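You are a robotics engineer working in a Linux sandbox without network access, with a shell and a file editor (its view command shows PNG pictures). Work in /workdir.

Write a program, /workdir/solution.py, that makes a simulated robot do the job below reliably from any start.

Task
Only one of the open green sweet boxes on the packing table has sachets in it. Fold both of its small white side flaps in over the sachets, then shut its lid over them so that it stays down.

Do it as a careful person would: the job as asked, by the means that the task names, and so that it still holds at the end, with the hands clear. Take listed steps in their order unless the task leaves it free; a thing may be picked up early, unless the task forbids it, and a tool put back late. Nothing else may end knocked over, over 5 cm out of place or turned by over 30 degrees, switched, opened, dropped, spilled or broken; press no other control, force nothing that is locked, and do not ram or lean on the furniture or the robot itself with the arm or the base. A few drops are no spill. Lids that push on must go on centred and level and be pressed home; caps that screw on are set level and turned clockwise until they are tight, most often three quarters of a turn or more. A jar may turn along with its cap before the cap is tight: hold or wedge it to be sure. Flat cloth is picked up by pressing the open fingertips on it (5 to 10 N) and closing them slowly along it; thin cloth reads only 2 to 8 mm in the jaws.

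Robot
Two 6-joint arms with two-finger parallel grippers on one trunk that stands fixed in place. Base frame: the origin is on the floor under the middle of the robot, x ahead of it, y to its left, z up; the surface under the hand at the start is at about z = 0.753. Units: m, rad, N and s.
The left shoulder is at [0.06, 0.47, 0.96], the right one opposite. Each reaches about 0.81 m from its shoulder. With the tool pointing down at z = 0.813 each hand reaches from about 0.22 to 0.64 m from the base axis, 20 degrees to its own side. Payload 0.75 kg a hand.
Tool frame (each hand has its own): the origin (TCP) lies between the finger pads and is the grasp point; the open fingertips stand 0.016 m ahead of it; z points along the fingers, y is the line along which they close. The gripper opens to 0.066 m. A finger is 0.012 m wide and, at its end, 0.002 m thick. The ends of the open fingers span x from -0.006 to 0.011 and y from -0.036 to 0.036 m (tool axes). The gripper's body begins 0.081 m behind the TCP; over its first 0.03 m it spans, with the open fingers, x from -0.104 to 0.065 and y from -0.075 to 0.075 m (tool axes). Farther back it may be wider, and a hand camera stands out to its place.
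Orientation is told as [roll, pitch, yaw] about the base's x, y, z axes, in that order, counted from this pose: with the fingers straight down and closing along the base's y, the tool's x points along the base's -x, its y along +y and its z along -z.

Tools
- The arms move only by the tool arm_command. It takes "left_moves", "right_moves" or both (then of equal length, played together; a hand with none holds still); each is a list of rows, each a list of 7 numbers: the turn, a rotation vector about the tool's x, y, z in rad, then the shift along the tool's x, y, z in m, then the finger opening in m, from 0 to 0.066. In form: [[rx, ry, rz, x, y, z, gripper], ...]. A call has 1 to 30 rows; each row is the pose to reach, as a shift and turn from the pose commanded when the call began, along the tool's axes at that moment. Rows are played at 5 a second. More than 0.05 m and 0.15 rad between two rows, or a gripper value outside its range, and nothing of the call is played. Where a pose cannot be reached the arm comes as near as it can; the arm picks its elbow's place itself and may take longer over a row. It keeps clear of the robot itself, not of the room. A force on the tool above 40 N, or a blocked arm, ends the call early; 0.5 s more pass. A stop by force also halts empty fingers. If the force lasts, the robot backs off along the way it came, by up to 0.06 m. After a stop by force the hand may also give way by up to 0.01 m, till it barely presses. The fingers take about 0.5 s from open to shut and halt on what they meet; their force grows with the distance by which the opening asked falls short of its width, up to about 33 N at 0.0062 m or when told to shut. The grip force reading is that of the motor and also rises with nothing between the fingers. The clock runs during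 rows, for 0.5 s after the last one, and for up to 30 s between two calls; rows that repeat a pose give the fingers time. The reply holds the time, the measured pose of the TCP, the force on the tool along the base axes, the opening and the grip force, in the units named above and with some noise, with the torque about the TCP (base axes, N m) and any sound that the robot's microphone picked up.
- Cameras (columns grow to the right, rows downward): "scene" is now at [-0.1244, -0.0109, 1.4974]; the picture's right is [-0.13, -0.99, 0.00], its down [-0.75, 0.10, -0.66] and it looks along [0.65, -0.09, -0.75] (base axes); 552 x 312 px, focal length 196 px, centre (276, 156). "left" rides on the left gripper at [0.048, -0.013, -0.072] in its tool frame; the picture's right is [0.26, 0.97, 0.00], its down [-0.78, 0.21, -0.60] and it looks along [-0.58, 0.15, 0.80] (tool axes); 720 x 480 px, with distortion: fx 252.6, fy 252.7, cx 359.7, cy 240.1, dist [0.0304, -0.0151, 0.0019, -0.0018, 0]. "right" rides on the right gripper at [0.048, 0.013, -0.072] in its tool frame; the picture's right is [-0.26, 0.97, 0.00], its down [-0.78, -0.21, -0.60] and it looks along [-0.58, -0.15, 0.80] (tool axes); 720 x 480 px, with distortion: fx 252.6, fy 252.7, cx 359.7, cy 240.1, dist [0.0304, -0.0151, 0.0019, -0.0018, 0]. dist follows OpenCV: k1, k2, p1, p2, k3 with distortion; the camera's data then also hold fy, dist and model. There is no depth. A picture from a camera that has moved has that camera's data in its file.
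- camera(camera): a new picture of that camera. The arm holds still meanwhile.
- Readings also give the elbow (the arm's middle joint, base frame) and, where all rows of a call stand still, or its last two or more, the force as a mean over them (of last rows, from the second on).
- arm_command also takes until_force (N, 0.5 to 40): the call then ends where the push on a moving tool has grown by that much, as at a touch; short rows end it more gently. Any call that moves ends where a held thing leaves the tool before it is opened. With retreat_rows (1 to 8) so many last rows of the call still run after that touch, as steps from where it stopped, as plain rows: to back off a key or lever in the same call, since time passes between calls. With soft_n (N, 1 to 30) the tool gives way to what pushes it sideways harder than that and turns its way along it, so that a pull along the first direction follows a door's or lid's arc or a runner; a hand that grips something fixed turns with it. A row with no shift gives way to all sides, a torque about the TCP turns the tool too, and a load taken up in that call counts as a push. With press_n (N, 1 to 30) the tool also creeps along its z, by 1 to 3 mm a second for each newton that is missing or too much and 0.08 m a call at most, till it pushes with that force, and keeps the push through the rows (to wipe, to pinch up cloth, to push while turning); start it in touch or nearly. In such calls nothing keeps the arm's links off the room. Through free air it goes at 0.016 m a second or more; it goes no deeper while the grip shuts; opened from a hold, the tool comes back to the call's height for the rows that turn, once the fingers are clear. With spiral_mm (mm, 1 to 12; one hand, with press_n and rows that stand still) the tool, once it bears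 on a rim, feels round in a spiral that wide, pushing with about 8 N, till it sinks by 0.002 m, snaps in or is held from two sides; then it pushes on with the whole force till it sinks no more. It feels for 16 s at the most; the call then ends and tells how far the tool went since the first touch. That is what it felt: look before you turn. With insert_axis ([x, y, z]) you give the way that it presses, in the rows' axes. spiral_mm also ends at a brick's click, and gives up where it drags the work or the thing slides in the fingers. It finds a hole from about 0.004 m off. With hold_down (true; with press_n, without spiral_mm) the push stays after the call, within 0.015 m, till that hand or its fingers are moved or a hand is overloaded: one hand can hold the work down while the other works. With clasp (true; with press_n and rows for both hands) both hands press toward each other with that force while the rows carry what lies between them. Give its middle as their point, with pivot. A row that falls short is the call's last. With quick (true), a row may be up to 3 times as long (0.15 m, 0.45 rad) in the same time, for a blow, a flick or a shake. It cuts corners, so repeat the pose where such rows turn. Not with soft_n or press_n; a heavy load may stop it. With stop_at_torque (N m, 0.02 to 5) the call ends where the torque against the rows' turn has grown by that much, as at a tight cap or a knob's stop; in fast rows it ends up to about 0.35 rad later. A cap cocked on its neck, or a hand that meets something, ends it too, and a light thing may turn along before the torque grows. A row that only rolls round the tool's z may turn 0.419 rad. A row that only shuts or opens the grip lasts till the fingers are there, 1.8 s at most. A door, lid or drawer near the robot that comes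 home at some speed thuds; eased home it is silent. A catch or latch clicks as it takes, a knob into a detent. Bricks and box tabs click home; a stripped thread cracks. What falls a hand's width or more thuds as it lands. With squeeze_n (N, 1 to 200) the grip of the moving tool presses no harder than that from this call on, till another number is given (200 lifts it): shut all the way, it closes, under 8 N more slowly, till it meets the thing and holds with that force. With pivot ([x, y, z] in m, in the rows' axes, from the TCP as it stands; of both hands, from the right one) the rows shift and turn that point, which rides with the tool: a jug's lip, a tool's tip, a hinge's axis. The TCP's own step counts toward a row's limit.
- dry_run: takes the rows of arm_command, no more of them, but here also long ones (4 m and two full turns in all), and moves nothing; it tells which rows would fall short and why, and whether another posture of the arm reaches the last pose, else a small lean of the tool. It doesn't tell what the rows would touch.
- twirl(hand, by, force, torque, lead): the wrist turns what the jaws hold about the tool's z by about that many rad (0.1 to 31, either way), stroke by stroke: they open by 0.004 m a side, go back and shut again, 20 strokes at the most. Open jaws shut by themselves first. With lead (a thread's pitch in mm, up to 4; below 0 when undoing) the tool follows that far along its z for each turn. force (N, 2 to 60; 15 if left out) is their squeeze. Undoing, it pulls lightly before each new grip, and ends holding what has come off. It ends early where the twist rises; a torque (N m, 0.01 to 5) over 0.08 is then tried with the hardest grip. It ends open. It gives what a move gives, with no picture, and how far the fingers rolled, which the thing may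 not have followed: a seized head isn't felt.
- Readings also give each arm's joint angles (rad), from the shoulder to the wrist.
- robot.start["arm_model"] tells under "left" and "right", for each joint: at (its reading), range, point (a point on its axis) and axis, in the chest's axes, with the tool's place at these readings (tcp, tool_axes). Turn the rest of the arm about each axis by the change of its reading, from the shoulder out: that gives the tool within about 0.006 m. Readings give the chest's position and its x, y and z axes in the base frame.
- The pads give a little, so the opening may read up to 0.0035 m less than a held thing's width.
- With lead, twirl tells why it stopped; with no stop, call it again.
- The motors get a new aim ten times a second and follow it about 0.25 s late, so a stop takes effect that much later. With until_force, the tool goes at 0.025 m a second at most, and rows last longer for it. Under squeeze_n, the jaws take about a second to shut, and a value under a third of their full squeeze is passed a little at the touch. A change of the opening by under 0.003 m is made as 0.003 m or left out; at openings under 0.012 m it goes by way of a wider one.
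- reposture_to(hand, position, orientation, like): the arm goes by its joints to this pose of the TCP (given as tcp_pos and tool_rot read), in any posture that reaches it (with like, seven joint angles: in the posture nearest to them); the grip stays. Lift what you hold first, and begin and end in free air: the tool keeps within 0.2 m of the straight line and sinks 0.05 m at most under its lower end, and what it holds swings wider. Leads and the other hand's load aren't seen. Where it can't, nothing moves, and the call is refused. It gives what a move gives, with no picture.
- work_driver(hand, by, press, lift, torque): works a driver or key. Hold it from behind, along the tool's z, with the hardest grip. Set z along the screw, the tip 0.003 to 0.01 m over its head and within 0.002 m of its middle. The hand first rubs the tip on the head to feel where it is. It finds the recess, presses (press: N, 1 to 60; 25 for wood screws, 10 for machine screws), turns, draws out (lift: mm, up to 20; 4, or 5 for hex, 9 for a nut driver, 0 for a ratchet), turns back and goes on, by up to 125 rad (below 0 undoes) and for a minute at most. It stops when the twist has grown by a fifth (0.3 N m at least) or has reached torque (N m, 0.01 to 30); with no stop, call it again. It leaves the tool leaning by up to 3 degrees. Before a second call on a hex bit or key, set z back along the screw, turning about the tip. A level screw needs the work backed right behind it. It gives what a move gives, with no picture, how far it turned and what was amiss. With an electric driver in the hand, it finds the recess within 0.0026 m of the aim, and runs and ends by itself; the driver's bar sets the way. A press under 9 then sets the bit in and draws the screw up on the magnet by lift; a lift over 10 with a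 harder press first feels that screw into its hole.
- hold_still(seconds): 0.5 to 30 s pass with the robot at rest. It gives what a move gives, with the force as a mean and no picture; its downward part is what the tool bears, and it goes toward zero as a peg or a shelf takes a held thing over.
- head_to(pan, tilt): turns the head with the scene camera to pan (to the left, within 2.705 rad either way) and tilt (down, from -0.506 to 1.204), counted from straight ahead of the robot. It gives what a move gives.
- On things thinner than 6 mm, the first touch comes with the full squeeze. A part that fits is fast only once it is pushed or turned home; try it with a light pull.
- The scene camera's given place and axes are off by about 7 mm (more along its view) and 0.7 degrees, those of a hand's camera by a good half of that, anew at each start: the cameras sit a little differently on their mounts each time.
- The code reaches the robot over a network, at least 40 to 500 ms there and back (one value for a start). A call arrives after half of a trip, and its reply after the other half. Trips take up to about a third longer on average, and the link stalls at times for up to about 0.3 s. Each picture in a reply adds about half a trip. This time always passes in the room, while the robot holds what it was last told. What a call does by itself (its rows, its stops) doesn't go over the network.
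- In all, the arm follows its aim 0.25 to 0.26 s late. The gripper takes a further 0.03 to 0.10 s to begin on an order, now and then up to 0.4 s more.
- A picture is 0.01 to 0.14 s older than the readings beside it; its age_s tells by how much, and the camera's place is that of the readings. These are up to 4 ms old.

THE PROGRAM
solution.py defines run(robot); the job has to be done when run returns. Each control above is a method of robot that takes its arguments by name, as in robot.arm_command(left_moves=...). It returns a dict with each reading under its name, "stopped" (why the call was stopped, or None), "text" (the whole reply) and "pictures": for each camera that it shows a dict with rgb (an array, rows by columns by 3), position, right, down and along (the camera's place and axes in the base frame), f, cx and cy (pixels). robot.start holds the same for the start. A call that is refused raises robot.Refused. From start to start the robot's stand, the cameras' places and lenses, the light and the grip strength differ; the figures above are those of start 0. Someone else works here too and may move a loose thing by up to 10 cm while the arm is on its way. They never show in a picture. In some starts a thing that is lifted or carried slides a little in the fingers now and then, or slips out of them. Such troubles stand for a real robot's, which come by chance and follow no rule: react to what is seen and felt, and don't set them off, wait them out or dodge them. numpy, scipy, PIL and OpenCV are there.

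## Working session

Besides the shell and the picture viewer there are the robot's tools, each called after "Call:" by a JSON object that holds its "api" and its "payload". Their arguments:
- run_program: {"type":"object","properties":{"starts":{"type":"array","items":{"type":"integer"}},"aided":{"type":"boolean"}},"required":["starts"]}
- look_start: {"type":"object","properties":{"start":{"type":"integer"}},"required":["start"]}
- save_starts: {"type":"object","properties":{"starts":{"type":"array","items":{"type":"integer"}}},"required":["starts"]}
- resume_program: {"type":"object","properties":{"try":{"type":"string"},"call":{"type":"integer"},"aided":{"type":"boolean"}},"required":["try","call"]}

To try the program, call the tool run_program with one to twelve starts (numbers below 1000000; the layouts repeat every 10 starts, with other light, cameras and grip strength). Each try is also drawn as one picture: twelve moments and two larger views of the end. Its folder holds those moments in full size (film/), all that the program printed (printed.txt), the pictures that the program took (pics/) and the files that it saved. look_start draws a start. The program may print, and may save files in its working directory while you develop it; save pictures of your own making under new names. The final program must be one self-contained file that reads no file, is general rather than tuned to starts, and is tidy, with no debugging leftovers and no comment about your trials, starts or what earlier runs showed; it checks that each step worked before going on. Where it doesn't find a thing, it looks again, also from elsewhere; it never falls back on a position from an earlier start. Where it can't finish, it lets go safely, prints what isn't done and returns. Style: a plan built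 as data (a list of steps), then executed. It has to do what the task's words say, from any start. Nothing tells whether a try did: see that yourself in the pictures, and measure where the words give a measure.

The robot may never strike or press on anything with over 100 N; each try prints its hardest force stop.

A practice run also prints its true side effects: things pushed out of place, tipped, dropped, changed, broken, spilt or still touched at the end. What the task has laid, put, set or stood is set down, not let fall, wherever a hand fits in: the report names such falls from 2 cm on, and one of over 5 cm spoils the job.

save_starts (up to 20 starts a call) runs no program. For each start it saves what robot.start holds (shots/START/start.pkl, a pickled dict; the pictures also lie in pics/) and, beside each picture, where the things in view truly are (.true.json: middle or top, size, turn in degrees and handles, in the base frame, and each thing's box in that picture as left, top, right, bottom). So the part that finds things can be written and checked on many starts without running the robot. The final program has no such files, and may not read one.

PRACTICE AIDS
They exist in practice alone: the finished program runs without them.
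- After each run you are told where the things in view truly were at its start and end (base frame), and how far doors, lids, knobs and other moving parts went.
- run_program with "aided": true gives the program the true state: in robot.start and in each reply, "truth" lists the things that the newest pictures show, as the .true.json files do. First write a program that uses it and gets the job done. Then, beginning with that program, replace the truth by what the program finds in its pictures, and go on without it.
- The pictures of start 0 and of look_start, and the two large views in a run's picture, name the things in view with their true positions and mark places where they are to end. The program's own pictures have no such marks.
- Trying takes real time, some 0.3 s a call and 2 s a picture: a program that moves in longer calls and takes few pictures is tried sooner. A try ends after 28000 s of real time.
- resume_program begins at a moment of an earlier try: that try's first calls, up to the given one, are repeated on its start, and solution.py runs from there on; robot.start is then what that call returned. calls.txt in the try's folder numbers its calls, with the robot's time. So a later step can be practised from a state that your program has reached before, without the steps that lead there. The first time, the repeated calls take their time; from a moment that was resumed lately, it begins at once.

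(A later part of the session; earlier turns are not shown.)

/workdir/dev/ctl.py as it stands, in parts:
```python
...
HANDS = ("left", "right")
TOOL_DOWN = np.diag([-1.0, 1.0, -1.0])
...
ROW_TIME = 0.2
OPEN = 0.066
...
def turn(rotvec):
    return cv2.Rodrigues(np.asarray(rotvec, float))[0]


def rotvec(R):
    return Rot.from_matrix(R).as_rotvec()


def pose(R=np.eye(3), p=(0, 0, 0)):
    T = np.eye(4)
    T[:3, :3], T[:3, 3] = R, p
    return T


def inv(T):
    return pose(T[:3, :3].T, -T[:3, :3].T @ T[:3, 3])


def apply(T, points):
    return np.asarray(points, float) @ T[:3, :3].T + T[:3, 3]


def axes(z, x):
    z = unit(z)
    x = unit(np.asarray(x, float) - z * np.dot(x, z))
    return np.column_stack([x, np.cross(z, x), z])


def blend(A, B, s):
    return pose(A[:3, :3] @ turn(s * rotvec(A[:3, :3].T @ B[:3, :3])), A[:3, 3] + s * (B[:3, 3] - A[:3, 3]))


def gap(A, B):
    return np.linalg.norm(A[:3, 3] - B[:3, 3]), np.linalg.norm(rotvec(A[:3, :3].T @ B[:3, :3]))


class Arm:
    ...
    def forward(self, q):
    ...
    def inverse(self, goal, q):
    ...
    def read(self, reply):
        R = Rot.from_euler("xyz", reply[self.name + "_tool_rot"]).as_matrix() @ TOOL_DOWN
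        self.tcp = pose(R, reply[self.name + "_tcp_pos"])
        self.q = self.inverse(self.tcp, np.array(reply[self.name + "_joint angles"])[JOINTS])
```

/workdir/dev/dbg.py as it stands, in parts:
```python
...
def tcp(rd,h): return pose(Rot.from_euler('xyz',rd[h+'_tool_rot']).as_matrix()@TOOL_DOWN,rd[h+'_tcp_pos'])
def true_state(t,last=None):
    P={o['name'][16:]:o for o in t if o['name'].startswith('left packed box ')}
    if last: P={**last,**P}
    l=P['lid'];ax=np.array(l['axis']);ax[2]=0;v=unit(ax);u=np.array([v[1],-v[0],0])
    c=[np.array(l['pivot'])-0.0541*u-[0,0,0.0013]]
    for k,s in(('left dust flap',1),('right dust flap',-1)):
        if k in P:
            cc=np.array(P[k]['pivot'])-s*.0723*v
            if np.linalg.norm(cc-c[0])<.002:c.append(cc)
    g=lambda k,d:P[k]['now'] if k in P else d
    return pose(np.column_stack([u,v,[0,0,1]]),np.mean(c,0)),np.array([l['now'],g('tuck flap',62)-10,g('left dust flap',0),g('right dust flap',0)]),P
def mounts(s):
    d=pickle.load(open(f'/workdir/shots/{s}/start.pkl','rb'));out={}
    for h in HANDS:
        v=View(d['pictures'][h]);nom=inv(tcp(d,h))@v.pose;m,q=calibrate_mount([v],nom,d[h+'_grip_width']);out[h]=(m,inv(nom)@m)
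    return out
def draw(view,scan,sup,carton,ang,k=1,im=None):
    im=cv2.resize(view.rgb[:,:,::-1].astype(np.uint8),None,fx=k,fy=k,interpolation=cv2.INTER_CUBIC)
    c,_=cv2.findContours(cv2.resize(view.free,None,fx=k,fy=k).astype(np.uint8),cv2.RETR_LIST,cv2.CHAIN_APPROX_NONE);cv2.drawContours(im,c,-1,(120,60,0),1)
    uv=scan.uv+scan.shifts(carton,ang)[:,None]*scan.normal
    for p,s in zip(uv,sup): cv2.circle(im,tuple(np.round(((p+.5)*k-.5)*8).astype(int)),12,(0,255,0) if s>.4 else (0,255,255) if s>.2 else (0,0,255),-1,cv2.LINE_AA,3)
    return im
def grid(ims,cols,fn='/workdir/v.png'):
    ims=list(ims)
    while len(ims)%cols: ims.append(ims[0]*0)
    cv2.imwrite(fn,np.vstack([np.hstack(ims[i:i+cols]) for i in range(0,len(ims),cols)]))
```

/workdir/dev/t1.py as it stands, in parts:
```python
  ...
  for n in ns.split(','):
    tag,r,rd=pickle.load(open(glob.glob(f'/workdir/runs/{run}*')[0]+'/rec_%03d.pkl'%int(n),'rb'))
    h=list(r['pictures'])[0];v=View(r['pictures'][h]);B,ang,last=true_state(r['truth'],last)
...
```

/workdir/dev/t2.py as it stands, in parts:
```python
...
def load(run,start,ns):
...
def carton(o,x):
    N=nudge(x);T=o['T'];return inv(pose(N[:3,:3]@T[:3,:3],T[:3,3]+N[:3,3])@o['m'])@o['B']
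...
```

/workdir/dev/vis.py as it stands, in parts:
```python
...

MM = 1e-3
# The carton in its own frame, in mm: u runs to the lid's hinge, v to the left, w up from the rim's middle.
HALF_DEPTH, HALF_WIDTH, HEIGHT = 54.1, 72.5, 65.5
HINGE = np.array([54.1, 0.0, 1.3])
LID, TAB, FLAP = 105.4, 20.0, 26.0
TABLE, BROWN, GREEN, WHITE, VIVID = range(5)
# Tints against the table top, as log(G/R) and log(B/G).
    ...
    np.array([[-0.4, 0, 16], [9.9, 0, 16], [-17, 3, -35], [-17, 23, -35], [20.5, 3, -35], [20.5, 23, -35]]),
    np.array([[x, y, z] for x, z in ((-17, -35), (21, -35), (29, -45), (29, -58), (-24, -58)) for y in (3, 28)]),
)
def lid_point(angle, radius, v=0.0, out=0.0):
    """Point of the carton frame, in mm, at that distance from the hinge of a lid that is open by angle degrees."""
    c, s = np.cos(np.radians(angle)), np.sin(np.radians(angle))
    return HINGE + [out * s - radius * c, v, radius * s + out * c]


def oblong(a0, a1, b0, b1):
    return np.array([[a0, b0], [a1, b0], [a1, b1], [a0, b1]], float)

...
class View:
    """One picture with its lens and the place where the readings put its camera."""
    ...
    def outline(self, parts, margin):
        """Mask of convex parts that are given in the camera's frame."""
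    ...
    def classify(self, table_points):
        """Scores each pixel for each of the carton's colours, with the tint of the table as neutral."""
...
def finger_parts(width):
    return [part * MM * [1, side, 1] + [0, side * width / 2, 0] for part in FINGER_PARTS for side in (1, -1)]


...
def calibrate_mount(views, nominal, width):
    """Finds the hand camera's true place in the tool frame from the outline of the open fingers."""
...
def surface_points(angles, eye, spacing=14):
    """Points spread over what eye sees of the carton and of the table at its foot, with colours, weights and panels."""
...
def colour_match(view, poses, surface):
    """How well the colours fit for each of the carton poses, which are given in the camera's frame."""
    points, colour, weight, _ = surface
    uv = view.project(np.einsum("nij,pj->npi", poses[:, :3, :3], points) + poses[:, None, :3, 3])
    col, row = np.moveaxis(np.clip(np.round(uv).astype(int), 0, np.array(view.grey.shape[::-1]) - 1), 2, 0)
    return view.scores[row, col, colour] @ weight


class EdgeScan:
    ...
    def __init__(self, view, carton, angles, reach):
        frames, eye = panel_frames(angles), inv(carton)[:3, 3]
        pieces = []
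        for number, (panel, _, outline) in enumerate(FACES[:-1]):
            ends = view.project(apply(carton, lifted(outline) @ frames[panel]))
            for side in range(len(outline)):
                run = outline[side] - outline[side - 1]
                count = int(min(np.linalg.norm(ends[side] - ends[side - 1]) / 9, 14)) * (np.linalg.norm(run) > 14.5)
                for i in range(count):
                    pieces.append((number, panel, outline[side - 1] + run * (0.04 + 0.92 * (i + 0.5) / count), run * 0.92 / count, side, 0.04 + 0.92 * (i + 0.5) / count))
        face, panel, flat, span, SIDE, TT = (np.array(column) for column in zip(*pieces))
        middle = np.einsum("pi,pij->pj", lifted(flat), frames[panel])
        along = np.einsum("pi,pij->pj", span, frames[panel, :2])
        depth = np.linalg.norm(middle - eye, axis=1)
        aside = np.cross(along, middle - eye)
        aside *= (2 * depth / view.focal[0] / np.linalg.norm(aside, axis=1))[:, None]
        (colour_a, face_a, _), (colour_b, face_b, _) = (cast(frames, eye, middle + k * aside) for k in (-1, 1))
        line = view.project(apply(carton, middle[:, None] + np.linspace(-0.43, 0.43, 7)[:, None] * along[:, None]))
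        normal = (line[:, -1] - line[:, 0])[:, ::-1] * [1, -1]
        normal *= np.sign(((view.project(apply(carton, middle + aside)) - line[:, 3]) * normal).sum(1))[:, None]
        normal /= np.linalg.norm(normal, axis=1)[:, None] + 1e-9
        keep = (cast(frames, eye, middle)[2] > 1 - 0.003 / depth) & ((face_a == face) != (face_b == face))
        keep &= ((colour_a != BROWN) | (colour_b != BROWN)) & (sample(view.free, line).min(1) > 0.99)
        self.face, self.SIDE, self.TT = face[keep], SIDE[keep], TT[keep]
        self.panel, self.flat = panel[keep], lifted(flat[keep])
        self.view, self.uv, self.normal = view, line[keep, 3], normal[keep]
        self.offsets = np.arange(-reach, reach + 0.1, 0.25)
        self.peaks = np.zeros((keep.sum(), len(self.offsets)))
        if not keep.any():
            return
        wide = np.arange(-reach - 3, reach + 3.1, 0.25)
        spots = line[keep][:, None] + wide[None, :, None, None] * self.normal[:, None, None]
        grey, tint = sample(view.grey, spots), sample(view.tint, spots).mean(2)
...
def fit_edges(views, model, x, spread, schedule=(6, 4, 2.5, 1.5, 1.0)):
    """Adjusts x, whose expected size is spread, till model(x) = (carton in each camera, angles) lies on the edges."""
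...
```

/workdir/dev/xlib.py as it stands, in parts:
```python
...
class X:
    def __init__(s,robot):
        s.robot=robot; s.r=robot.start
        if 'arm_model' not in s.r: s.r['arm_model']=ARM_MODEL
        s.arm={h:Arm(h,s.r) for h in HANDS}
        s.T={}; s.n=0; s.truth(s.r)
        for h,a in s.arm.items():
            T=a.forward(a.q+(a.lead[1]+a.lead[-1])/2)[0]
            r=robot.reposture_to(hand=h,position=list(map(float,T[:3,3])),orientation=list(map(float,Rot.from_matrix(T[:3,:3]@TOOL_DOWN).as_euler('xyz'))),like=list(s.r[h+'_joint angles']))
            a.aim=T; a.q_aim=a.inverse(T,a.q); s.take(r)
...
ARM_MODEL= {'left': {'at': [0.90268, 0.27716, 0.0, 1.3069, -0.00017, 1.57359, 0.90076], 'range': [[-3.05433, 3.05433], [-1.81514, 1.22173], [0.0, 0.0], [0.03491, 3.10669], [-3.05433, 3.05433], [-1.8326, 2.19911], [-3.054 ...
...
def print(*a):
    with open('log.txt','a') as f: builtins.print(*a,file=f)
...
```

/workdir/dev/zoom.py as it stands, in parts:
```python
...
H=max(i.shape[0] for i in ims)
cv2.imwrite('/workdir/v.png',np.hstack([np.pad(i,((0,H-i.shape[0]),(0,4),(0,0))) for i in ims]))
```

```bash
cd /workdir; grep err runs/010_start4/log.txt | cut -c1-150; grep -h -E "over l|behind|  (45|20|0) l" runs/010_start[267]/log.txt | cut -c1-150
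```

```text
   hover l t=4.7 err [-0.3 -0.2 -0.3] [ 0.6 -0.2 -0. ] F [1.3, -1.2, 6.9] q5=0.91 
   hover r t=4.7 err [-0.4 -0.2 -1.2] [-0.5  0.4  0.3] F [9.9, 12.8, -0.2] q5=0.57 
   hover l t=8.3 err [ 0.6 -0.7  0.5] [ 0.1 -0.1 -0.1] F [-10.1, 7.6, 2.1] q5=0.68 
   hover r t=8.3 err [1.3 1.4 1.5] [0.1 0.1 0. ] F [-7.7, -9.7, 3.5] q5=0.39 
   near l t=10.7 err [ 0.6  0.3 -0.1] [ 0.2 -0.  -0.1] F [-10.5, 8.7, 4.4] q5=0.64 
   near r t=10.7 err [0.7 0.2 0. ] [-0.1  0.   0.1] F [-7.4, -12.0, 2.9] q5=0.37 
   near l t=12.7 err [ 0.2 -0.7  1. ] [ 0.1  0.1 -0. ] F [-9.6, 7.8, 3.8] q5=0.60 
   near r t=12.7 err [-0.5 -0.7  0.1] [-0.1  0.1 -0.1] F [-7.2, -10.2, 5.1] q5=0.34 
   f1 l t=14.4 err [-0.4  0.8 -1.1] [0.  0.1 0.1] F [3.5, -1.0, 5.9] q5=0.57 
   f1 r t=14.4 err [-0.4  0.9 -1.1] [-0.1  0.1 -0.1] F [-6.7, -9.6, 5.2] q5=0.31 
   f2 l t=16.1 err [ 1.1 -0.4  0. ] [-0.  -0.2 -0. ] F [-9.7, 8.2, 5.4] q5=0.54 
   f2 r t=16.1 err [-0.5 -0.3 -0.1] [-0.1  0.   0.1] F [-7.2, -11.4, 5.6] q5=0.31 
   f3 l t=17.6 err [0.5 0.4 1.6] [-0.2 -0.2  0.1] F [1.9, 2.2, 7.5] q5=0.53 ['heard: thud, thud']
   f3 r t=17.6 err [-0.5  0.1 -0.2] [-0.1  0.  -0.1] F [-7.9, -9.8, 5.9] q5=0.29 ['heard: thud, thud']
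   up l t=19.2 err [ 0.1  1.8 -3.4] [ 0.1  0.1 -0. ] F [11.1, -9.2, -7.0] q5=0.64 
   up r t=19.2 err [-2.  -1.6 -5.1] [-0.7  0.7  0. ] F [9.1, 12.1, -6.3] q5=0.38 
   up l t=20.8 err [0.1 0.2 0.5] [ 0.1 -0.  -0.1] F [12.8, -7.9, -5.5] q5=0.73 
   up r t=20.8 err [-1.2 -1.  -1.4] [-0.  -0.   0.1] F [9.8, 11.3, -6.1] q5=0.40 
   over l t=26.5 err [-0.6  0.8 -0.8] [0.1 0.  0. ] F [-8.6, 9.7, 0.8] q5=0.38 
   over r t=26.5 err [ 0.3 -0.4  2.3] [-0.  -0.3 -0.3] F [8.8, 11.2, -6.1] q5=0.46 
   behind l t=30.9 err [ 1.   0.6 -1.6] [-0.1 -0.1 -0.1] F [4.2, -1.4, 6.1] q5=1.00 
   45 l t=34.4 err [-0.  -0.6 -2.2] [-0.1  0.1 -0.1] F [14.8, -8.5, -5.3] q5=0.83 
   20 l t=37.8 err [ 0.3 -0.7  1.3] [-0.2 -0.3 -0.2] F [3.5, -0.7, 3.9] q5=0.77 
   0 l t=40.4 err [ 0.3 -1.1  1. ] [-0.2 -0.3 -0.2] F [3.4, -1.2, 5.9] q5=0.75 
   off l t=43.0 err [ 1.4  0.2 -1.1] [ 0.3 -0.2 -0.1] F [-2.6, -0.2, -8.6] q5=0.82 
   up l t=45.3 err [ 0.9 -0.1  1.5] [-0.1 -0.   0.2] F [12.3, -8.6, -4.4] q5=0.69 
   up r t=45.3 err [-2.3 -0.7 -1. ] [-0.1 -0.1  0. ] F [-6.6, -11.2, -0.1] q5=0.36 
   hover l t=4.0 err [ 2.1  2.3 -3.1] [0.4 0.1 0.2] F [2.7, -1.6, 5.6] q5=0.90 
   hover l t=6.2 err [ 0.2 -0.4  1.1] [ 0.2 -0.1  0. ] F [-12.2, 10.3, 1.6] q5=0.73 
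   over l t=20.6 err [ 2.3  0.8 -1.6] [ 0.1  0.2 -0.1] F [-9.6, 11.4, 0.6] q5=0.36 
   behind l t=24.1 err [-1.1 -0.8 -1.1] [ 0.2  0.1 -0.1] F [-2.4, 2.8, 4.8] q5=1.16 
   45 l t=27.3 err [-0.2 -1.8 -2.2] [ 0.4 -0.2 -0.1] F [17.3, -14.4, -4.4] q5=0.86 
   20 l t=29.8 err [ 0.8 -1.6  0.7] [ 0.1 -0.2  0.1] F [4.1, -2.7, 4.3] q5=0.78 
   0 l t=31.5 err [ 1.2 -1.   3.5] [-0.3 -0.4  0.2] F [4.3, -2.6, 5.7] q5=0.74 
   hover l t=4.4 err [ 0.4  0.4 -1.3] [ 0.3  0.1 -0.1] F [2.2, -2.2, 7.5] q5=0.91 
   hover l t=7.0 err [ 0.3 -0.3  1. ] [ 0.1 -0.1 -0.1] F [-12.6, 9.7, 2.7] q5=0.72 
   over l t=21.4 err [0.1 1.2 1.3] [-0.  -0.3  0.2] F [-10.0, 10.6, -0.1] q5=0.38 
   behind l t=25.1 err [-1.5  1.2 -5.4] [ 0.3  0.1 -0.1] F [-4.4, 5.0, 3.6] q5=1.11 
   45 l t=28.4 err [ 1.6 -0.  -1.8] [ 0.1  0.1 -0.1] F [18.4, -14.6, -6.0] q5=0.88 
   20 l t=31.4 err [ 0.9 -0.5 -0.1] [-0.2  0.1  0.2] F [4.5, -2.3, 6.3] q5=0.80 
   0 l t=33.4 err [ 0.4 -0.1 -0.9] [-0.2  0.1  0.2] F [4.5, -2.7, 4.4] q5=0.76 
   hover l t=4.8 err [-0.2  0.5 -0.7] [ 0.4 -0.1 -0.1] F [1.9, -0.9, 6.7] q5=0.86 
   hover l t=8.8 err [0.2 0.1 1. ] [-0.  -0.2 -0. ] F [-10.6, 9.6, 3.6] q5=0.66 
   over l t=28.2 err [-1.6  0.   1.1] [-0.2 -0.1 -0. ] F [-10.0, 11.5, 1.3] q5=0.32 
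   behind l t=32.7 err [-1.2  1.7 -5.4] [ 0.6  0.5 -0. ] F [3.4, -1.6, 5.3] q5=1.03 
   45 l t=36.2 err [ 0.5 -0.3 -1.9] [ 0.5 -0.1 -0.3] F [15.8, -13.3, -5.3] q5=0.81 
   20 l t=40.2 err [ 0.3 -0.3 -0.7] [ 0.1  0.1 -0.1] F [4.1, -2.2, 5.3] q5=0.75 
   0 l t=43.1 err [-0.2  0.5  0.1] [ 0.   0.1 -0. ] F [4.1, -2.2, 5.2] q5=0.72 
```

```bash
cd /workdir/dev; python3 - <<'E'
s=open('vis.py').read()
a=s.index('#MODEL');b=s.index('#END')+5
s=s[:a]+'''
TAB_OUTLINE = np.array([[-69.5, 0], [69.5, 0], [68.5, 13], [60.5, TAB], [-60.5, TAB], [-68.5, 13]])
FLAP_OUTLINE = np.array([[-44.8, 0], [50.7, 0], [46.6, FLAP], [-39.6, FLAP]])
# Each face has a panel, an outer colour and an anticlockwise outline on that panel; all are brown inside.
FACES = (
    (FRONT, GREEN, oblong(-HALF_WIDTH, HALF_WIDTH, -HEIGHT, 1.2)),
    (BACK, GREEN, oblong(-HALF_WIDTH, HALF_WIDTH, -HEIGHT, HINGE[2])),
    (LEFT, GREEN, oblong(-HALF_DEPTH, HALF_DEPTH, -HEIGHT, -12.3)),
    (LEFT, VIVID, oblong(-HALF_DEPTH, HALF_DEPTH, -12.3, 0)),
    (RIGHT, GREEN, oblong(-HALF_DEPTH, HALF_DEPTH, -HEIGHT, -12.3)),
    (RIGHT, VIVID, oblong(-HALF_DEPTH, HALF_DEPTH, -12.3, 0)),
    (FLOOR, GREEN, oblong(-HALF_DEPTH, HALF_DEPTH, -HALF_WIDTH, HALF_WIDTH)),
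    (TOP, VIVID, oblong(-71.6, 71.6, 0, 19.5)),
    (TOP, GREEN, oblong(-71.6, 71.6, 19.5, LID)),
    (TUCK, WHITE, TAB_OUTLINE),
    (LEFT_FLAP, WHITE, FLAP_OUTLINE[::-1] * [-1, 1]),
    (RIGHT_FLAP, WHITE, FLAP_OUTLINE),
    (SACHETS, VIVID, oblong(-22, 22, -36, 36)),
)


def panel_frames(angles):
    """Each panel's two axes (m per mm) and origin (m), for the angles of lid, tab, left and right flap in degrees."""
    lid, tab, left, right = np.radians(angles)
    return MM * np.array([
        [[0, -1, 0], [0.012, 0, 1], [-53, 0, 0]],
        [[0, 1, 0], [0, 0, 1], [HALF_DEPTH, 0, 0]],
        [[-1, 0, 0], [0, 0, 1], [0, HALF_WIDTH, 0]],
        [[1, 0, 0], [0, 0, 1], [0, -HALF_WIDTH, 0]],
        [[1, 0, 0], [0, -1, 0], [0, 0, -HEIGHT]],
        [[0, 1, 0], [-np.cos(lid), 0, np.sin(lid)], HINGE],
        [[0, 1, 0], [-np.sin(lid + tab), 0, -np.cos(lid + tab)], lid_point(angles[0], LID)],
        [[-1, 0, 0], [0, -np.cos(left), np.sin(left)], [0, HALF_WIDTH, 0]],
        [[1, 0, 0], [0, np.cos(right), np.sin(right)], [0, -HALF_WIDTH, 0]],
        [[1, 0, 0], [0, 1, 0], [2, 0, -41]],
    ])
'''+s[b:]
s=s.replace("HALF_DEPTH, HALF_WIDTH, HEIGHT = 54.1, 72.5, 65.5","HALF_DEPTH, HALF_WIDTH, HEIGHT = 53.8, 72.4, 64.8").replace("[54.1, 0.0, 1.3]","[54.0, 0.0, 1.8]").replace("105.4, 20.0, 26.0","105.6, 19.8, 26.7")
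s=s.replace("TABLE, BROWN, GREEN, WHITE, VIVID = range(5)","FRONT, BACK, LEFT, RIGHT, FLOOR, TOP, TUCK, LEFT_FLAP, RIGHT_FLAP, SACHETS = range(10)\nTABLE, BROWN, GREEN, WHITE, VIVID = range(5)")
s=s.replace(", side, 0.04 + 0.92 * (i + 0.5) / count))","))").replace("face, panel, flat, span, SIDE, TT =","face, panel, flat, span =").replace("        self.face, self.SIDE, self.TT = face[keep], SIDE[keep], TT[keep]\n","")
s=s.replace("""((-17, -35), (21, -35), (29, -45), (29, -58), (-24, -58))""","""((-17, -35), (20, -35), (26, -43), (27.5, -50), (26, -58), (-24, -58))""")
s+='''

def upright(place):
    """Pose of a carton that stands at place = (x, y, z of the rim, yaw)."""
    return pose(turn([0, 0, place[3]]), place[:3])


def climb(score, x, spread, rounds=(1, 0.5, 0.25), count=300):
    """Random search for the x with the best score; score takes many x at once."""
    rng = np.random.default_rng(0)
    for scale in rounds:
        tries = np.vstack([x, x + scale * spread * rng.normal(size=(count, len(x)))])
        scores = score(tries)
        x = tries[scores.argmax()]
    return x, scores.max()


def sachet_score(view, carton, angles):
    points, colour, _, panel = surface_points(angles, inv(carton)[:3, 3], 8)
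    inside = panel == SACHETS
    return colour_match(view, carton[None], (points, colour, inside / max(inside.sum(), 8), panel))[0]


def search_table(view, angles):
    """Places where the head camera sees a carton with these angles, each with its score, best first."""
    camera, rim = inv(view.pose), TABLE_HEIGHT + HEIGHT * MM
    view.classify(apply(camera, [[x, y, TABLE_HEIGHT] for x in np.linspace(0.25, 0.7, 30) for y in np.linspace(-0.5, 0.5, 50)]))
    shifts = np.c_[(np.indices((16, 16)).reshape(2, -1).T - 7.5) * 0.0125, np.zeros((256, 2))]
    found = []
    for x in (0.3, 0.5, 0.7):
        for y in (-0.4, -0.2, 0, 0.2, 0.4):
            best = []
            for yaw in np.radians(np.arange(-75, 76, 15)):
                cell = np.array([x, y, rim, yaw])
                poses = np.repeat([camera @ upright(cell)], len(shifts), 0)
                surface = surface_points(angles, inv(poses[0])[:3, 3])
                poses[:, :3, 3] += shifts[:, :3] @ camera[:3, :3].T
                scores = colour_match(view, poses, surface)
                best.append((scores.max(), cell + shifts[scores.argmax()]))
            found.append(max(best, key=lambda item: item[0]))
    places = []
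    for _, place in sorted(found, key=lambda item: -item[0])[:5]:
        surface = surface_points(angles, inv(camera @ upright(place))[:3, 3], 8)
        place, score = climb(lambda tries: colour_match(view, np.array([camera @ upright(p) for p in tries]), surface),
                             place, np.array([0.008, 0.008, 0, 0.1]), count=150)
        places.append((score, place))
    return sorted(places, key=lambda item: -item[0])
'''
s=s.replace("MM = 1e-3\n","MM = 1e-3\nTABLE_HEIGHT = 0.753\n")
open('vis.py','w').write(s)
E
cat > t4.py <<'E'
from dbg import *
import time,json
A=np.array([88,52,60,60.])
for s in range(20):
    d=pickle.load(open(f'/workdir/shots/{s}/start.pkl','rb'));v=View(d['pictures']['scene'])
    B,ang,_=true_state(json.load(open(f'/workdir/shots/{s}/pics/000_scene.true.json'))['things'])
    tr=np.r_[B[:3,3],np.arctan2(B[1,0],B[0,0])];k=np.array([1e3,1e3,1e3,57.3])
    t=time.time();P=search_table(v,A);t=time.time()-t
    sc,p=P[0];o=[(round(a,2),round(sachet_score(v,inv(v.pose)@upright(q),A),1)) for a,q in P if np.linalg.norm(q[:2]-p[:2])>.05]
    x,info,sup,scans=fit_edges([v],lambda x:([inv(v.pose)@upright(p+x/k)],A),np.zeros(4),np.array([10,10,8,5]),(2.5,1.5,1))
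    print(s,'%.1fs %.2f sach %.2f'%(t,sc,sachet_score(v,inv(v.pose)@upright(p),A)),(p-tr)*k,(p-tr)*k+x,'%.2f'%sup[0].mean(),[tuple(map(float,a)) for a in o[:2]])
E
python3 t4.py
```

```text
0 3.6s 0.78 sach 0.62 [-5.1 11.4 -1.1 -2.1] [-1.4  9.6 -4.7  2.3] 0.69 [(0.5, -1.2), (0.24, -0.9)]
1 3.6s 0.75 sach 0.76 [ 4.6 16.3  4.9 -1.8] [10.7  9.8  0.8  3. ] 0.64 [(0.48, -1.0), (0.18, -0.0)]
2 3.6s 0.72 sach 0.75 [ 8.9  9.5  4.6 -1.3] [9.9 8.1 5.9 0.3] 0.60 [(0.09, -1.5), (0.06, 0.2)]
3 3.6s 0.76 sach 0.69 [-3.2 13.7 -1.1 -0. ] [-3.2 11.8  2.1  2.2] 0.66 [(0.21, -0.1), (0.13, -1.0)]
4 3.6s 0.73 sach 0.55 [ 0.  -2.5  7.6  0.9] [ 2.8 -5.6  2.1  0.4] 0.64 [(0.34, -0.2), (0.16, -0.1)]
5 3.7s 0.84 sach 0.79 [20.  -8.6 -5.1 -1.5] [ 18.9 -10.1   2.1   1.3] 0.70 [(0.16, -0.1), (0.08, -1.1)]
6 3.5s 0.77 sach 0.70 [-14.9   3.6   5.9  -1.9] [-16.5   1.4   9.5  -0.2] 0.62 [(0.18, -0.0), (0.13, -0.1)]
7 3.6s 0.83 sach 0.72 [ 6.   7.1 10.6  0. ] [ 3.8  2.3 13.8  1.3] 0.59 [(0.1, -1.3), (0.05, 0.1)]
8 3.6s 0.77 sach 0.69 [-8.7  5.5  5.9  1.6] [-4.5  4.1  0.2  2.4] 0.61 [(0.23, -0.4), (0.05, 0.4)]
9 3.6s 0.76 sach 0.68 [-4.5  4.5  5.9 -2.4] [-3.4  2.1  7.2  0.6] 0.64 [(0.45, -1.1), (0.15, -1.1)]
10 3.6s 0.79 sach 0.73 [ 0.1  6.7 -6.4  0.3] [ 3.7  6.6 -1.3  1. ] 0.63 [(0.19, 0.0), (0.12, -0.8)]
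11 3.6s 0.79 sach 0.61 [ 3.4 -2.1 -6.4 -1.1] [ 1.7 -5.1 -0.9  2.9] 0.72 [(0.31, -1.2), (0.22, 0.3)]
12 3.6s 0.82 sach 0.68 [36.6 12.6 -6.4 -4. ] [33.1  9.3 -7.  -0.2] 0.73 [(0.26, -0.3), (0.15, -0.1)]
13 3.6s 0.81 sach 0.86 [-0.   2.   6.9 -1.2] [-0.2 -0.6  6.8  0.6] 0.65 [(0.21, -0.1), (0.12, -0.2)]
14 3.6s 0.84 sach 0.65 [-7.2  8.8  8.9 -1.9] [-6.   5.8  8.8  1.2] 0.60 [(0.61, -0.3)]
15 3.7s 0.73 sach 0.61 [ 1.  -0.6  4.9 -1.8] [ 8.1 -2.6  4.6  1.1] 0.59 [(0.47, -1.1), (0.13, -1.4)]
16 3.7s 0.79 sach 0.78 [-2.6 -2.8  2.9 -0.7] [ 2.1 -3.8 -2.2 -0.1] 0.68 [(0.21, -0.9), (0.08, -0.4)]
17 3.7s 0.80 sach 0.70 [14.4 12.5 -4.1  1.2] [13.5  6.6  2.7  2.5] 0.61 [(0.16, -0.1), (0.04, 0.5)]
18 3.7s 0.83 sach 0.68 [-1.  -4.2 -7.1 -0.8] [-0.6 -7.5 -6.8  1.2] 0.63 [(0.06, 0.3), (0.05, 0.5)]
19 3.6s 0.85 sach 0.77 [20.6 -9.9 -5.1 -1.7] [ 20.1 -11.9  -1.    0.5] 0.68 [(0.13, -0.9), (0.03, 0.8)]
```

```bash
cd /workdir/dev; cat > rig.py <<'E'


PLACE_UNITS = np.array([MM, MM, MM, np.pi / 180])
TIP_MIDDLE, TIP_CORNER = np.array([4.7, 0, 16]), np.array([-0.4, 0, 16])


class Trouble(Exception):
    """A step didn't work as planned."""


def displaced(tool, error):
    """The true pose of a tool that is off its reading by a shift in mm and a turn in degrees."""
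    return pose(turn(np.radians(error[3:])) @ tool[:3, :3], tool[:3, 3] + error[:3] * MM)


class Hand(Arm):
    """An arm with its camera, and where that camera last saw the carton."""

    def __init__(self, name, start):
        super().__init__(name, start)
        self.side = 1 if name == "left" else -1
        self.finger_views, self.mount = [], None
        self.place, self.error = None, np.zeros(6)

    def at(self, R, point, touch=TIP_MIDDLE):
        """The reading at which the tool has axes R, and its point touch lies at point, in the carton's frame."""
        return displaced(upright(self.place) @ pose(R, (np.asarray(point) - R @ touch) * MM), -self.error)

    def where(self, touch=TIP_MIDDLE):
        return apply(inv(upright(self.place)) @ displaced(self.tcp, self.error), touch * MM) / MM

    def joint_rows(self, goals, speed):
        """Joint aims along straight lines through the goals, each ahead of its pose by the joints' friction."""
        start, q, lead = self.tcp, self.q, self.q_aim - self.q
        rows, self.travel = [], np.zeros(6)
        for goal in goals:
            length, angle = gap(start, goal)
            count = max(1, int(np.ceil(max(length / speed, angle / 0.45) / ROW_TIME)))
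            for i in range(1, count + 1):
                step = self.inverse(blend(start, goal, i / count), q) - q
                self.travel = np.where(self.travel * step > 0, self.travel + step, step)
                needed = np.where(self.travel > 3e-4, self.lead[1], np.where(self.travel < -3e-4, self.lead[-1], lead))
                if i == 1 and np.abs(needed - lead).max() > 0.012:
                    rows.append(q + 0.85 * needed + 0.15 * lead)
                q, lead = q + step, needed
                rows.append(q + lead)
            start = goal
        return rows

    def learn_friction(self):
        for joint, travel in enumerate(self.travel):
            if abs(travel) > 0.01:
                lead = self.lead[int(np.sign(travel))]
                miss = self.q_aim[joint] - self.q[joint] - lead[joint]
                lead[joint] += (0.6 if joint < 3 else 0.3) * np.clip(miss, -0.01, 0.01)

    def command(self, rows):
        steps = [inv(self.aim) @ self.forward(q)[0] for q in rows]
        return [np.r_[rotvec(T[:3, :3]), T[:3, 3], self.grip].tolist() for T in steps]


class Rig:
    """The robot's two hands and what is known of the carton."""

    def __init__(self, robot):
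        self.robot, self.readings = robot, robot.start
        self.left, self.right = self.hands = [Hand(name, robot.start) for name in HANDS]
        self.place, self.angles = None, np.array([88.0, 52, 60, 60])

    def take(self, reply):
        self.readings = reply
        for hand in self.hands:
            hand.read(reply)

    def anchor(self, hand):
        """Commands the pose that the hand already has, so that later rows count from a known pose."""
        q = hand.q + (hand.lead[1] + hand.lead[-1]) / 2
        aim = hand.forward(q)[0]
        self.take(self.robot.reposture_to(
            hand=hand.name, position=aim[:3, 3].tolist(), like=list(self.readings[hand.name + "_joint angles"]),
            orientation=Rot.from_matrix(aim[:3, :3] @ TOOL_DOWN).as_euler("xyz").tolist()))
        hand.aim, hand.q_aim = aim, q

    def move(self, ways, speed=0.12, grip=None, touching=False):
        """Moves hands through their lists of poses."""
        rows = {hand: hand.joint_rows(goals, speed) for hand, goals in ways.items()}
        count = max(map(len, rows.values()))
        for hand in rows:
            if grip is not None and grip != hand.grip:
                hand.grip, count = grip, max(count, 4)
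        for first in range(0, count, 30):
            part = {hand: (way + way[-1:] * count)[first:min(first + 30, count)] for hand, way in rows.items()}
            self.take(self.robot.arm_command(**{hand.name + "_moves": hand.command(way) for hand, way in part.items()}))
            for hand, way in part.items():
                hand.aim, hand.q_aim = hand.forward(way[-1])[0], way[-1]
            if self.readings["stopped"]:
                raise Trouble(f"a move was stopped: {self.readings['stopped']}")
        if not touching:
            for hand in rows:
                hand.learn_friction()

    def picture(self, hand):
        """A new view from the hand's camera, with the fingers of both hands masked."""
        view = View(self.robot.camera(camera=hand.name)["pictures"][hand.name])
        width = self.readings[hand.name + "_grip_width"]
        if hand.mount is None:
            hand.nominal = inv(hand.tcp) @ view.pose
        if width > OPEN - 0.001 and len(hand.finger_views) < 3:
            hand.finger_views.append(view)
            hand.mount, _ = calibrate_mount(hand.finger_views, hand.nominal, width)
        view.free *= 1 - view.outline([apply(inv(hand.mount), part) for part in finger_parts(width)], 3)
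        return view

    def sight(self, hand, slack=(2, 4, 2, 2), drift=4):
        view = self.picture(hand)

        def carton(x):
            return inv(displaced(hand.tcp, hand.error + x[4:10]) @ hand.mount) @ upright(self.place + x[:4] * PLACE_UNITS)

        spread = np.r_[drift, drift, drift / 3, drift / 2, 4, 4, 4, 2, 2, 2, slack]
        first = carton(np.zeros(14))
        view.classify(apply(first, [[u, v, -HEIGHT * MM] for u in np.linspace(-0.15, 0.12, 25) for v in np.linspace(-0.25, 0.25, 30)]))
        surface = surface_points(self.angles, inv(first)[:3, 3], 10)
        x, score = climb(lambda tries: colour_match(view, np.array([carton(x) for x in tries]), surface) - 0.002 * ((tries / spread) ** 2).sum(1),
                         np.zeros(14), np.r_[spread[:10], np.zeros(4)])
        x, info, support, scans = fit_edges([view], lambda x: ([carton(x)], self.angles + x[10:]), x, spread)
        self.debug = (view, scans[0], support[0], carton(x), self.angles + x[10:], score, info)
        self.place = hand.place = self.place + x[:4] * PLACE_UNITS
        hand.error, self.angles = hand.error + x[4:10], self.angles + x[10:]
        return support[0].mean()


def leaning(side, tilt, yaw):
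    """Tool axes in the carton's frame: from that side, tilt degrees downward and yaw degrees toward the hinge."""
    tilt, yaw = np.radians([tilt, yaw])
    heading = np.array([np.sin(yaw), -side * np.cos(yaw), 0])
    return axes(heading * np.cos(tilt) - [0, 0, np.sin(tilt)], [-np.cos(yaw), -side * np.sin(yaw), 0])
E
python3 - <<'E'
s=open('/workdir/dev/xlib.py').read()
am=[l for l in s.split('\n') if l.startswith('ARM_MODEL')][0]
d=open('/workdir/dev/dbg.py').read()
open('/workdir/dev/xr.py','w').write(am+'''
import builtins,pickle
np.set_printoptions(precision=1,suppress=True,linewidth=200)
def log(*a):
    with open('log.txt','a') as f: builtins.print(*a,file=f)
'''+d[d.index('def true_state'):d.index('def mounts')]+d[d.index('def draw'):d.index('def grid')]+'''
class Spy:
    def __init__(s,robot):
        s.r=robot;s.start=robot.start;s.Refused=robot.Refused;s.last=None;s.rd=robot.start;s.n=0;s.B=None
        s.start.setdefault('arm_model',ARM_MODEL)
        pickle.dump(s.start,open('start.pkl','wb'))
    def __getattr__(s,k):
        def f(**kw):
            r=getattr(s.r,k)(**kw)
            if 'left_tcp_pos' in r: s.rd=r
            h=[l for l in r['text'].split('\\n') if 'heard' in l or 'short' in l]
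            if h or r['stopped']: log('    ',k,h,r['stopped'])
            if r.get('pictures'):
                pickle.dump(('',r,s.rd),open('rec_%03d.pkl'%s.n,'wb'));s.n+=1
                try: s.B,s.ang,s.last=true_state(r['truth'],s.last)
                except Exception: pass
            return r
        return f
    def place(s): return np.r_[s.B[:3,3],np.arctan2(s.B[1,0],s.B[0,0])]
def see(rig,hand,tag='',**kw):
    sup=rig.sight(hand,**kw);s=rig.robot
    cv2.imwrite('o%03d.jpg'%(s.n-1),draw(*rig.debug[:5]))
    log(tag,'rec',s.n-1,hand.name[0],'sup %.2f'%sup,'ang',rig.angles,'true',s.ang,'place',s.place()/PLACE_UNITS,'dp',(rig.place-s.place())/PLACE_UNITS,'A',hand.where(TIP_CORNER))
def peek(rig,c,tag=''):
    s=rig.robot;s.camera(camera=c);a=rig.left.where(TIP_CORNER);d=a-HINGE
    log(tag,'rec',s.n-1,'true',s.ang[:2],'place',s.place()/PLACE_UNITS,'A',a,'r %.1f a %.1f'%(np.hypot(d[0],d[2]),np.degrees(np.arctan2(d[2],-d[0]))))
def begin(robot):
    rig=Rig(Spy(robot))
    for h in rig.hands: rig.anchor(h)
    rig.robot.camera(camera='scene');rig.place=rig.robot.place();rig.angles=rig.robot.ang
    return rig
''')
E
cat > e9.py <<'E'
def run(robot):
    rig=begin(robot);L,R=rig.hands
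    see(rig,L);see(rig,R)
    RP=leaning(1,33,35);RO=leaning(-1,30,0)
    A=lambda p:L.at(RP,p,TIP_CORNER)
    rig.move({L:[L.at(leaning(1,55,15),(-30,130,120)),A((-20,100,165)),A((10,30,160))],R:[R.at(RO,(-20,-140,90))]})
    see(rig,L,'over');see(rig,R)
    rig.move({L:[A((28,5,140))]},grip=0)
    see(rig,L,'closed')
    lid=rig.angles[0]
    for r in (125,116,110,107):
        rig.move({L:[A(lid_point(lid,r,0,-12))]},speed=.03,touching=r<120);peek(rig,'right',r)
    prev=lid-6.5
    for a in (70,55,40,25,15,8,5,2):
        rig.move({L:[A(lid_point(b,107.5)) for b in np.linspace(prev,a,4)[1:]]},speed=.03,touching=True);peek(rig,'right',a);prev=a
        if a in(40,15,5): peek(rig,'left')
    rig.move({L:[A((-65,0,12))]},speed=.03);peek(rig,'right','off')
E
cat ctl.py vis.py rig.py xr.py e9.py > ../solution.py; grep -n -v "^$" ../runs/010_start3/calls.txt | sed -n 17,24p | cut -c1-100
```

```text
17:17 18.8 s arm_command
18:18 20.6 s arm_command
19:19 20.9 s camera
20:20 21.4 s camera
21:21 21.9 s camera
22:22 26.0 s arm_command
23:23 26.3 s camera
24:24 26.8 s camera
```

Call:
{"api": "resume_program", "payload": {"try": "010_start3", "call": 18, "aided": true}}

```text
start 3: the program ran to its end; ended at 65 s after 39 calls; force stops 0; side effects: none; picture: runs/011_start3/film.png
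truly, at the start (base frame, m): left packed box left dust flap middle [0.43, 0.055, 0.83], turned to 60.0 degrees (shut 0.0, open 150.0); left packed box right dust flap middle [0.404, -0.074, 0.83], turned to 60.0 degrees (shut 0.0, open 150.0); left packed box lid middle [0.465, -0.019, 0.874], turned to 88.0 degrees (shut 0.0, open 115.0); left packed box tuck flap middle [0.457, -0.018, 0.933], turned to 62.1 degrees (shut 10.0, open 80.0); right packed box tuck flap middle [0.425, -0.238, 0.81], turned to 10.0 degrees (shut 10.0, open 80.0); right packed box left dust flap middle [0.452, -0.163, 0.819], turned to -0.0 degrees (shut 0.0, open 150.0); right packed box lid middle [0.473, -0.219, 0.82], turned to -0.0 degrees (shut 0.0, open 115.0); packed sweet box middle [0.472, -0.219, 0.786], turned -68.0 degrees; packed sweet box middle [0.414, -0.009, 0.786], turned -101.0 degrees; sweet sachet middle [0.416, -0.01, 0.776], turned -11.0 degrees; sweet sachet middle [0.416, -0.01, 0.77], turned -11.0 degrees; sweet sachet middle [0.416, 0.0, 0.764], turned -11.0 degrees; sweet sachet middle [0.415, 0.01, 0.758], turned -11.0 degrees; tape roll middle [0.539, -0.426, 0.825], turned -162.0 degrees; sweet sachet middle [0.59, -0.269, 0.756], turned 151.0 degrees; tape dispenser middle [0.51, -0.435, 0.799], turned -72.0 degrees
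truly, at the end (base frame, m): left packed box right dust flap middle [0.406, -0.068, 0.819], turned to -0.0 degrees (shut 0.0, open 150.0); left packed box lid middle [0.415, -0.01, 0.821], turned to 0.8 degrees (shut 0.0, open 115.0); left packed box tuck flap middle [0.356, 0.002, 0.816], turned to 66.3 degrees (shut 10.0, open 80.0); packed sweet box middle [0.415, -0.009, 0.786], turned -101.0 degrees; right packed box left dust flap middle [0.452, -0.163, 0.819], turned to -0.0 degrees (shut 0.0, open 150.0); right packed box tuck flap middle [0.425, -0.238, 0.81], turned to 10.0 degrees (shut 10.0, open 80.0); right packed box lid middle [0.473, -0.219, 0.82], turned to -0.0 degrees (shut 0.0, open 115.0); packed sweet box middle [0.472, -0.219, 0.786], turned -68.0 degrees; sweet sachet middle [0.59, -0.269, 0.756], turned 151.0 degrees; sweet sachet middle [0.633, -0.009, 0.756], turned -84.0 degrees; sweet sachet middle [0.636, -0.153, 0.762], turned -48.0 degrees; sweet sachet middle [0.647, -0.063, 0.774], turned -64.0 degrees; tuck flap middle [0.464, 0.305, 0.754], turned to -0.3 degrees (shut 0.0, open 90.0); tuck flap middle [0.465, 0.309, 0.755], turned to -0.3 degrees (shut 0.0, open 90.0); sweet sachet middle [0.657, -0.195, 0.765], turned -38.0 degrees; sweet sachet middle [0.651, -0.101, 0.756], turned 102.0 degrees
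truly, parts that move: left packed box left dust flap turns from 0 (shut) to 150 (open) degrees: 60 at the start, -0 to 60 on the way, -0 at the end; left packed box right dust flap turns from 0 (shut) to 150 (open) degrees: 60 at the start, -0 to 60 on the way, -0 at the end; left packed box lid turns from 0 (shut) to 115 (open) degrees: 88 at the start, 0.8 to 88 on the way, 0.8 at the end; left packed box tuck flap turns from 10 (shut) to 80 (open) degrees: 62.1 at the start, 35.1 to 66.3 on the way, 66.3 at the end; right packed box tuck flap turns from 10 (shut) to 80 (open) degrees: 10 at the start, 10 to 10 on the way, 10 at the end; right packed box left dust flap turns from 0 (shut) to 150 (open) degrees: -0 at the start, -0 to -0 on the way, -0 at the end; right packed box lid turns from 0 (shut) to 115 (open) degrees: -0 at the start, -0 to -0 on the way, -0 at the end; tuck flap turns from 0 (shut) to 90 (open) degrees: -0.3 at the start, -0.3 to -0.3 on the way, -0.3 at the end
```

```bash
cd /workdir; d=$(ls -d runs/* | tail -1); cat $d/log.txt
```

```text
 rec 1 l sup 0.87 ang [87.8 52.   0.3 -0.9] true [88.  52.1 -0.  -0. ] place [414.   -9.4 818.9 -11.5] dp [-3.3 -0.6 -0.4 -0.4] A [-10.1 112.5  82.2]
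 rec 2 r sup 0.81 ang [87.7 52.6  0.7  0.9] true [88.  52.1 -0.  -0. ] place [414.   -9.4 818.9 -11.5] dp [-5.4  1.8 -0.7  1.6] A [ -10.2 -112.9   83.5]
over rec 3 l sup 0.79 ang [88.  49.7 -1.5 -0.4] true [88.  52.1 -0.  -0. ] place [414.   -9.4 818.9 -11.5] dp [-5.  -1.1 -0.3  0.7] A [ 11.2  33.2 156.9]
 rec 4 r sup 0.84 ang [88.  49.8 -0.4  0.9] true [88.  52.1 -0.  -0. ] place [414.   -9.4 818.9 -11.5] dp [-6.5  0.3 -0.6  0.4] A [  -8.7 -140.5   90.4]
closed rec 5 l sup 0.74 ang [87.8 46.1 -0.3  0.3] true [88.  52.1 -0.  -0. ] place [414.   -9.4 818.9 -11.5] dp [-5.9 -0.3 -0.5  0.5] A [ 29.    3.6 138.2]
125 rec 6 true [88.  52.1] place [414.   -9.4 818.9 -11.5] A [ 37.2  -0.6 126.7] r 126.0 a 82.3
116 rec 7 true [83.9 40.7] place [414.   -9.4 818.9 -11.5] A [ 38.8   1.8 117.3] r 116.5 a 82.5
110 rec 8 true [82.6 27.4] place [414.3  -9.4 818.9 -11.5] A [ 37.5  -0.2 110.6] r 110.1 a 81.4
107 rec 9 true [80.9 25.1] place [414.3  -9.4 818.9 -11.5] A [ 37.6  -0.2 108.2] r 107.7 a 81.2
70 rec 10 true [62.9 49.4] place [415.   -9.4 818.9 -11.5] A [17.4  1.5 97.9] r 102.8 a 69.1
55 rec 11 true [51.9 49.4] place [415.   -9.4 818.9 -11.5] A [-8.2  1.4 85.6] r 104.3 a 53.4
40 rec 12 true [39.7 49.4] place [415.   -9.4 818.9 -11.5] A [-28.4  -0.1  69.9] r 106.9 a 39.6
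 rec 13 true [39.7 49.5] place [415.   -9.4 818.9 -11.5] A [-28.4  -0.1  69.9] r 106.9 a 39.6
25 rec 14 true [24.8 49.5] place [415.   -9.4 818.9 -11.5] A [-43.3   1.4  46.7] r 107.2 a 24.8
15 rec 15 true [14.9 49.5] place [415.   -9.4 818.9 -11.5] A [-49.9   0.7  29.4] r 107.5 a 14.9
 rec 16 true [14.8 49.5] place [415.   -9.4 818.9 -11.5] A [-49.9   0.7  29.4] r 107.5 a 14.9
8 rec 17 true [ 8.  49.5] place [415.   -9.4 818.9 -11.5] A [-53.1   0.9  16.9] r 108.2 a 8.0
5 rec 18 true [ 4.8 49.5] place [415.   -9.4 818.9 -11.5] A [-53.1  -0.3  10.7] r 107.5 a 4.7
 rec 19 true [ 4.8 49.5] place [415.   -9.4 818.9 -11.5] A [-53.1  -0.3  10.7] r 107.5 a 4.7
2 rec 20 true [ 1.3 49.5] place [415.   -9.4 818.9 -11.5] A [-54.1   0.8   4.4] r 108.1 a 1.4
off rec 21 true [ 0.8 56.3] place [415.   -9.4 818.9 -11.5] A [-65.3   2.2   8. ] r 119.5 a 3.0
```

```bash
cd /workdir/dev; cat > rm.py <<'E'
import sys,cv2,numpy as np,glob,pickle
# rm.py run cols k x0 y0 x1 y1 recs...
d=glob.glob(f'/workdir/runs/{sys.argv[1]}*')[0];cols=int(sys.argv[2]);k=float(sys.argv[3]);x0,y0,x1,y1=map(int,sys.argv[4:8]);ims=[]
for n in sys.argv[8:]:
    r=pickle.load(open(d+'/rec_%03d.pkl'%int(n),'rb'))[1];im=np.asarray(list(r['pictures'].values())[0]['rgb'],np.uint8)[y0:y1,x0:x1,::-1]
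    im=cv2.resize(im,(int((x1-x0)*k),int((y1-y0)*k)),interpolation=cv2.INTER_CUBIC if k>1 else cv2.INTER_AREA);cv2.putText(im,n,(4,im.shape[0]-6),0,0.5,(0,255,255),1);ims.append(im)
while len(ims)%cols: ims.append(ims[0]*0)
cv2.imwrite('/workdir/v.png',np.vstack([np.hstack(ims[i:i+cols]) for i in range(0,len(ims),cols)]))
E
python3 rm.py 011 3 1.5 330 0 680 260 6 7 8 9 10 12
```

```text
(no output)
```

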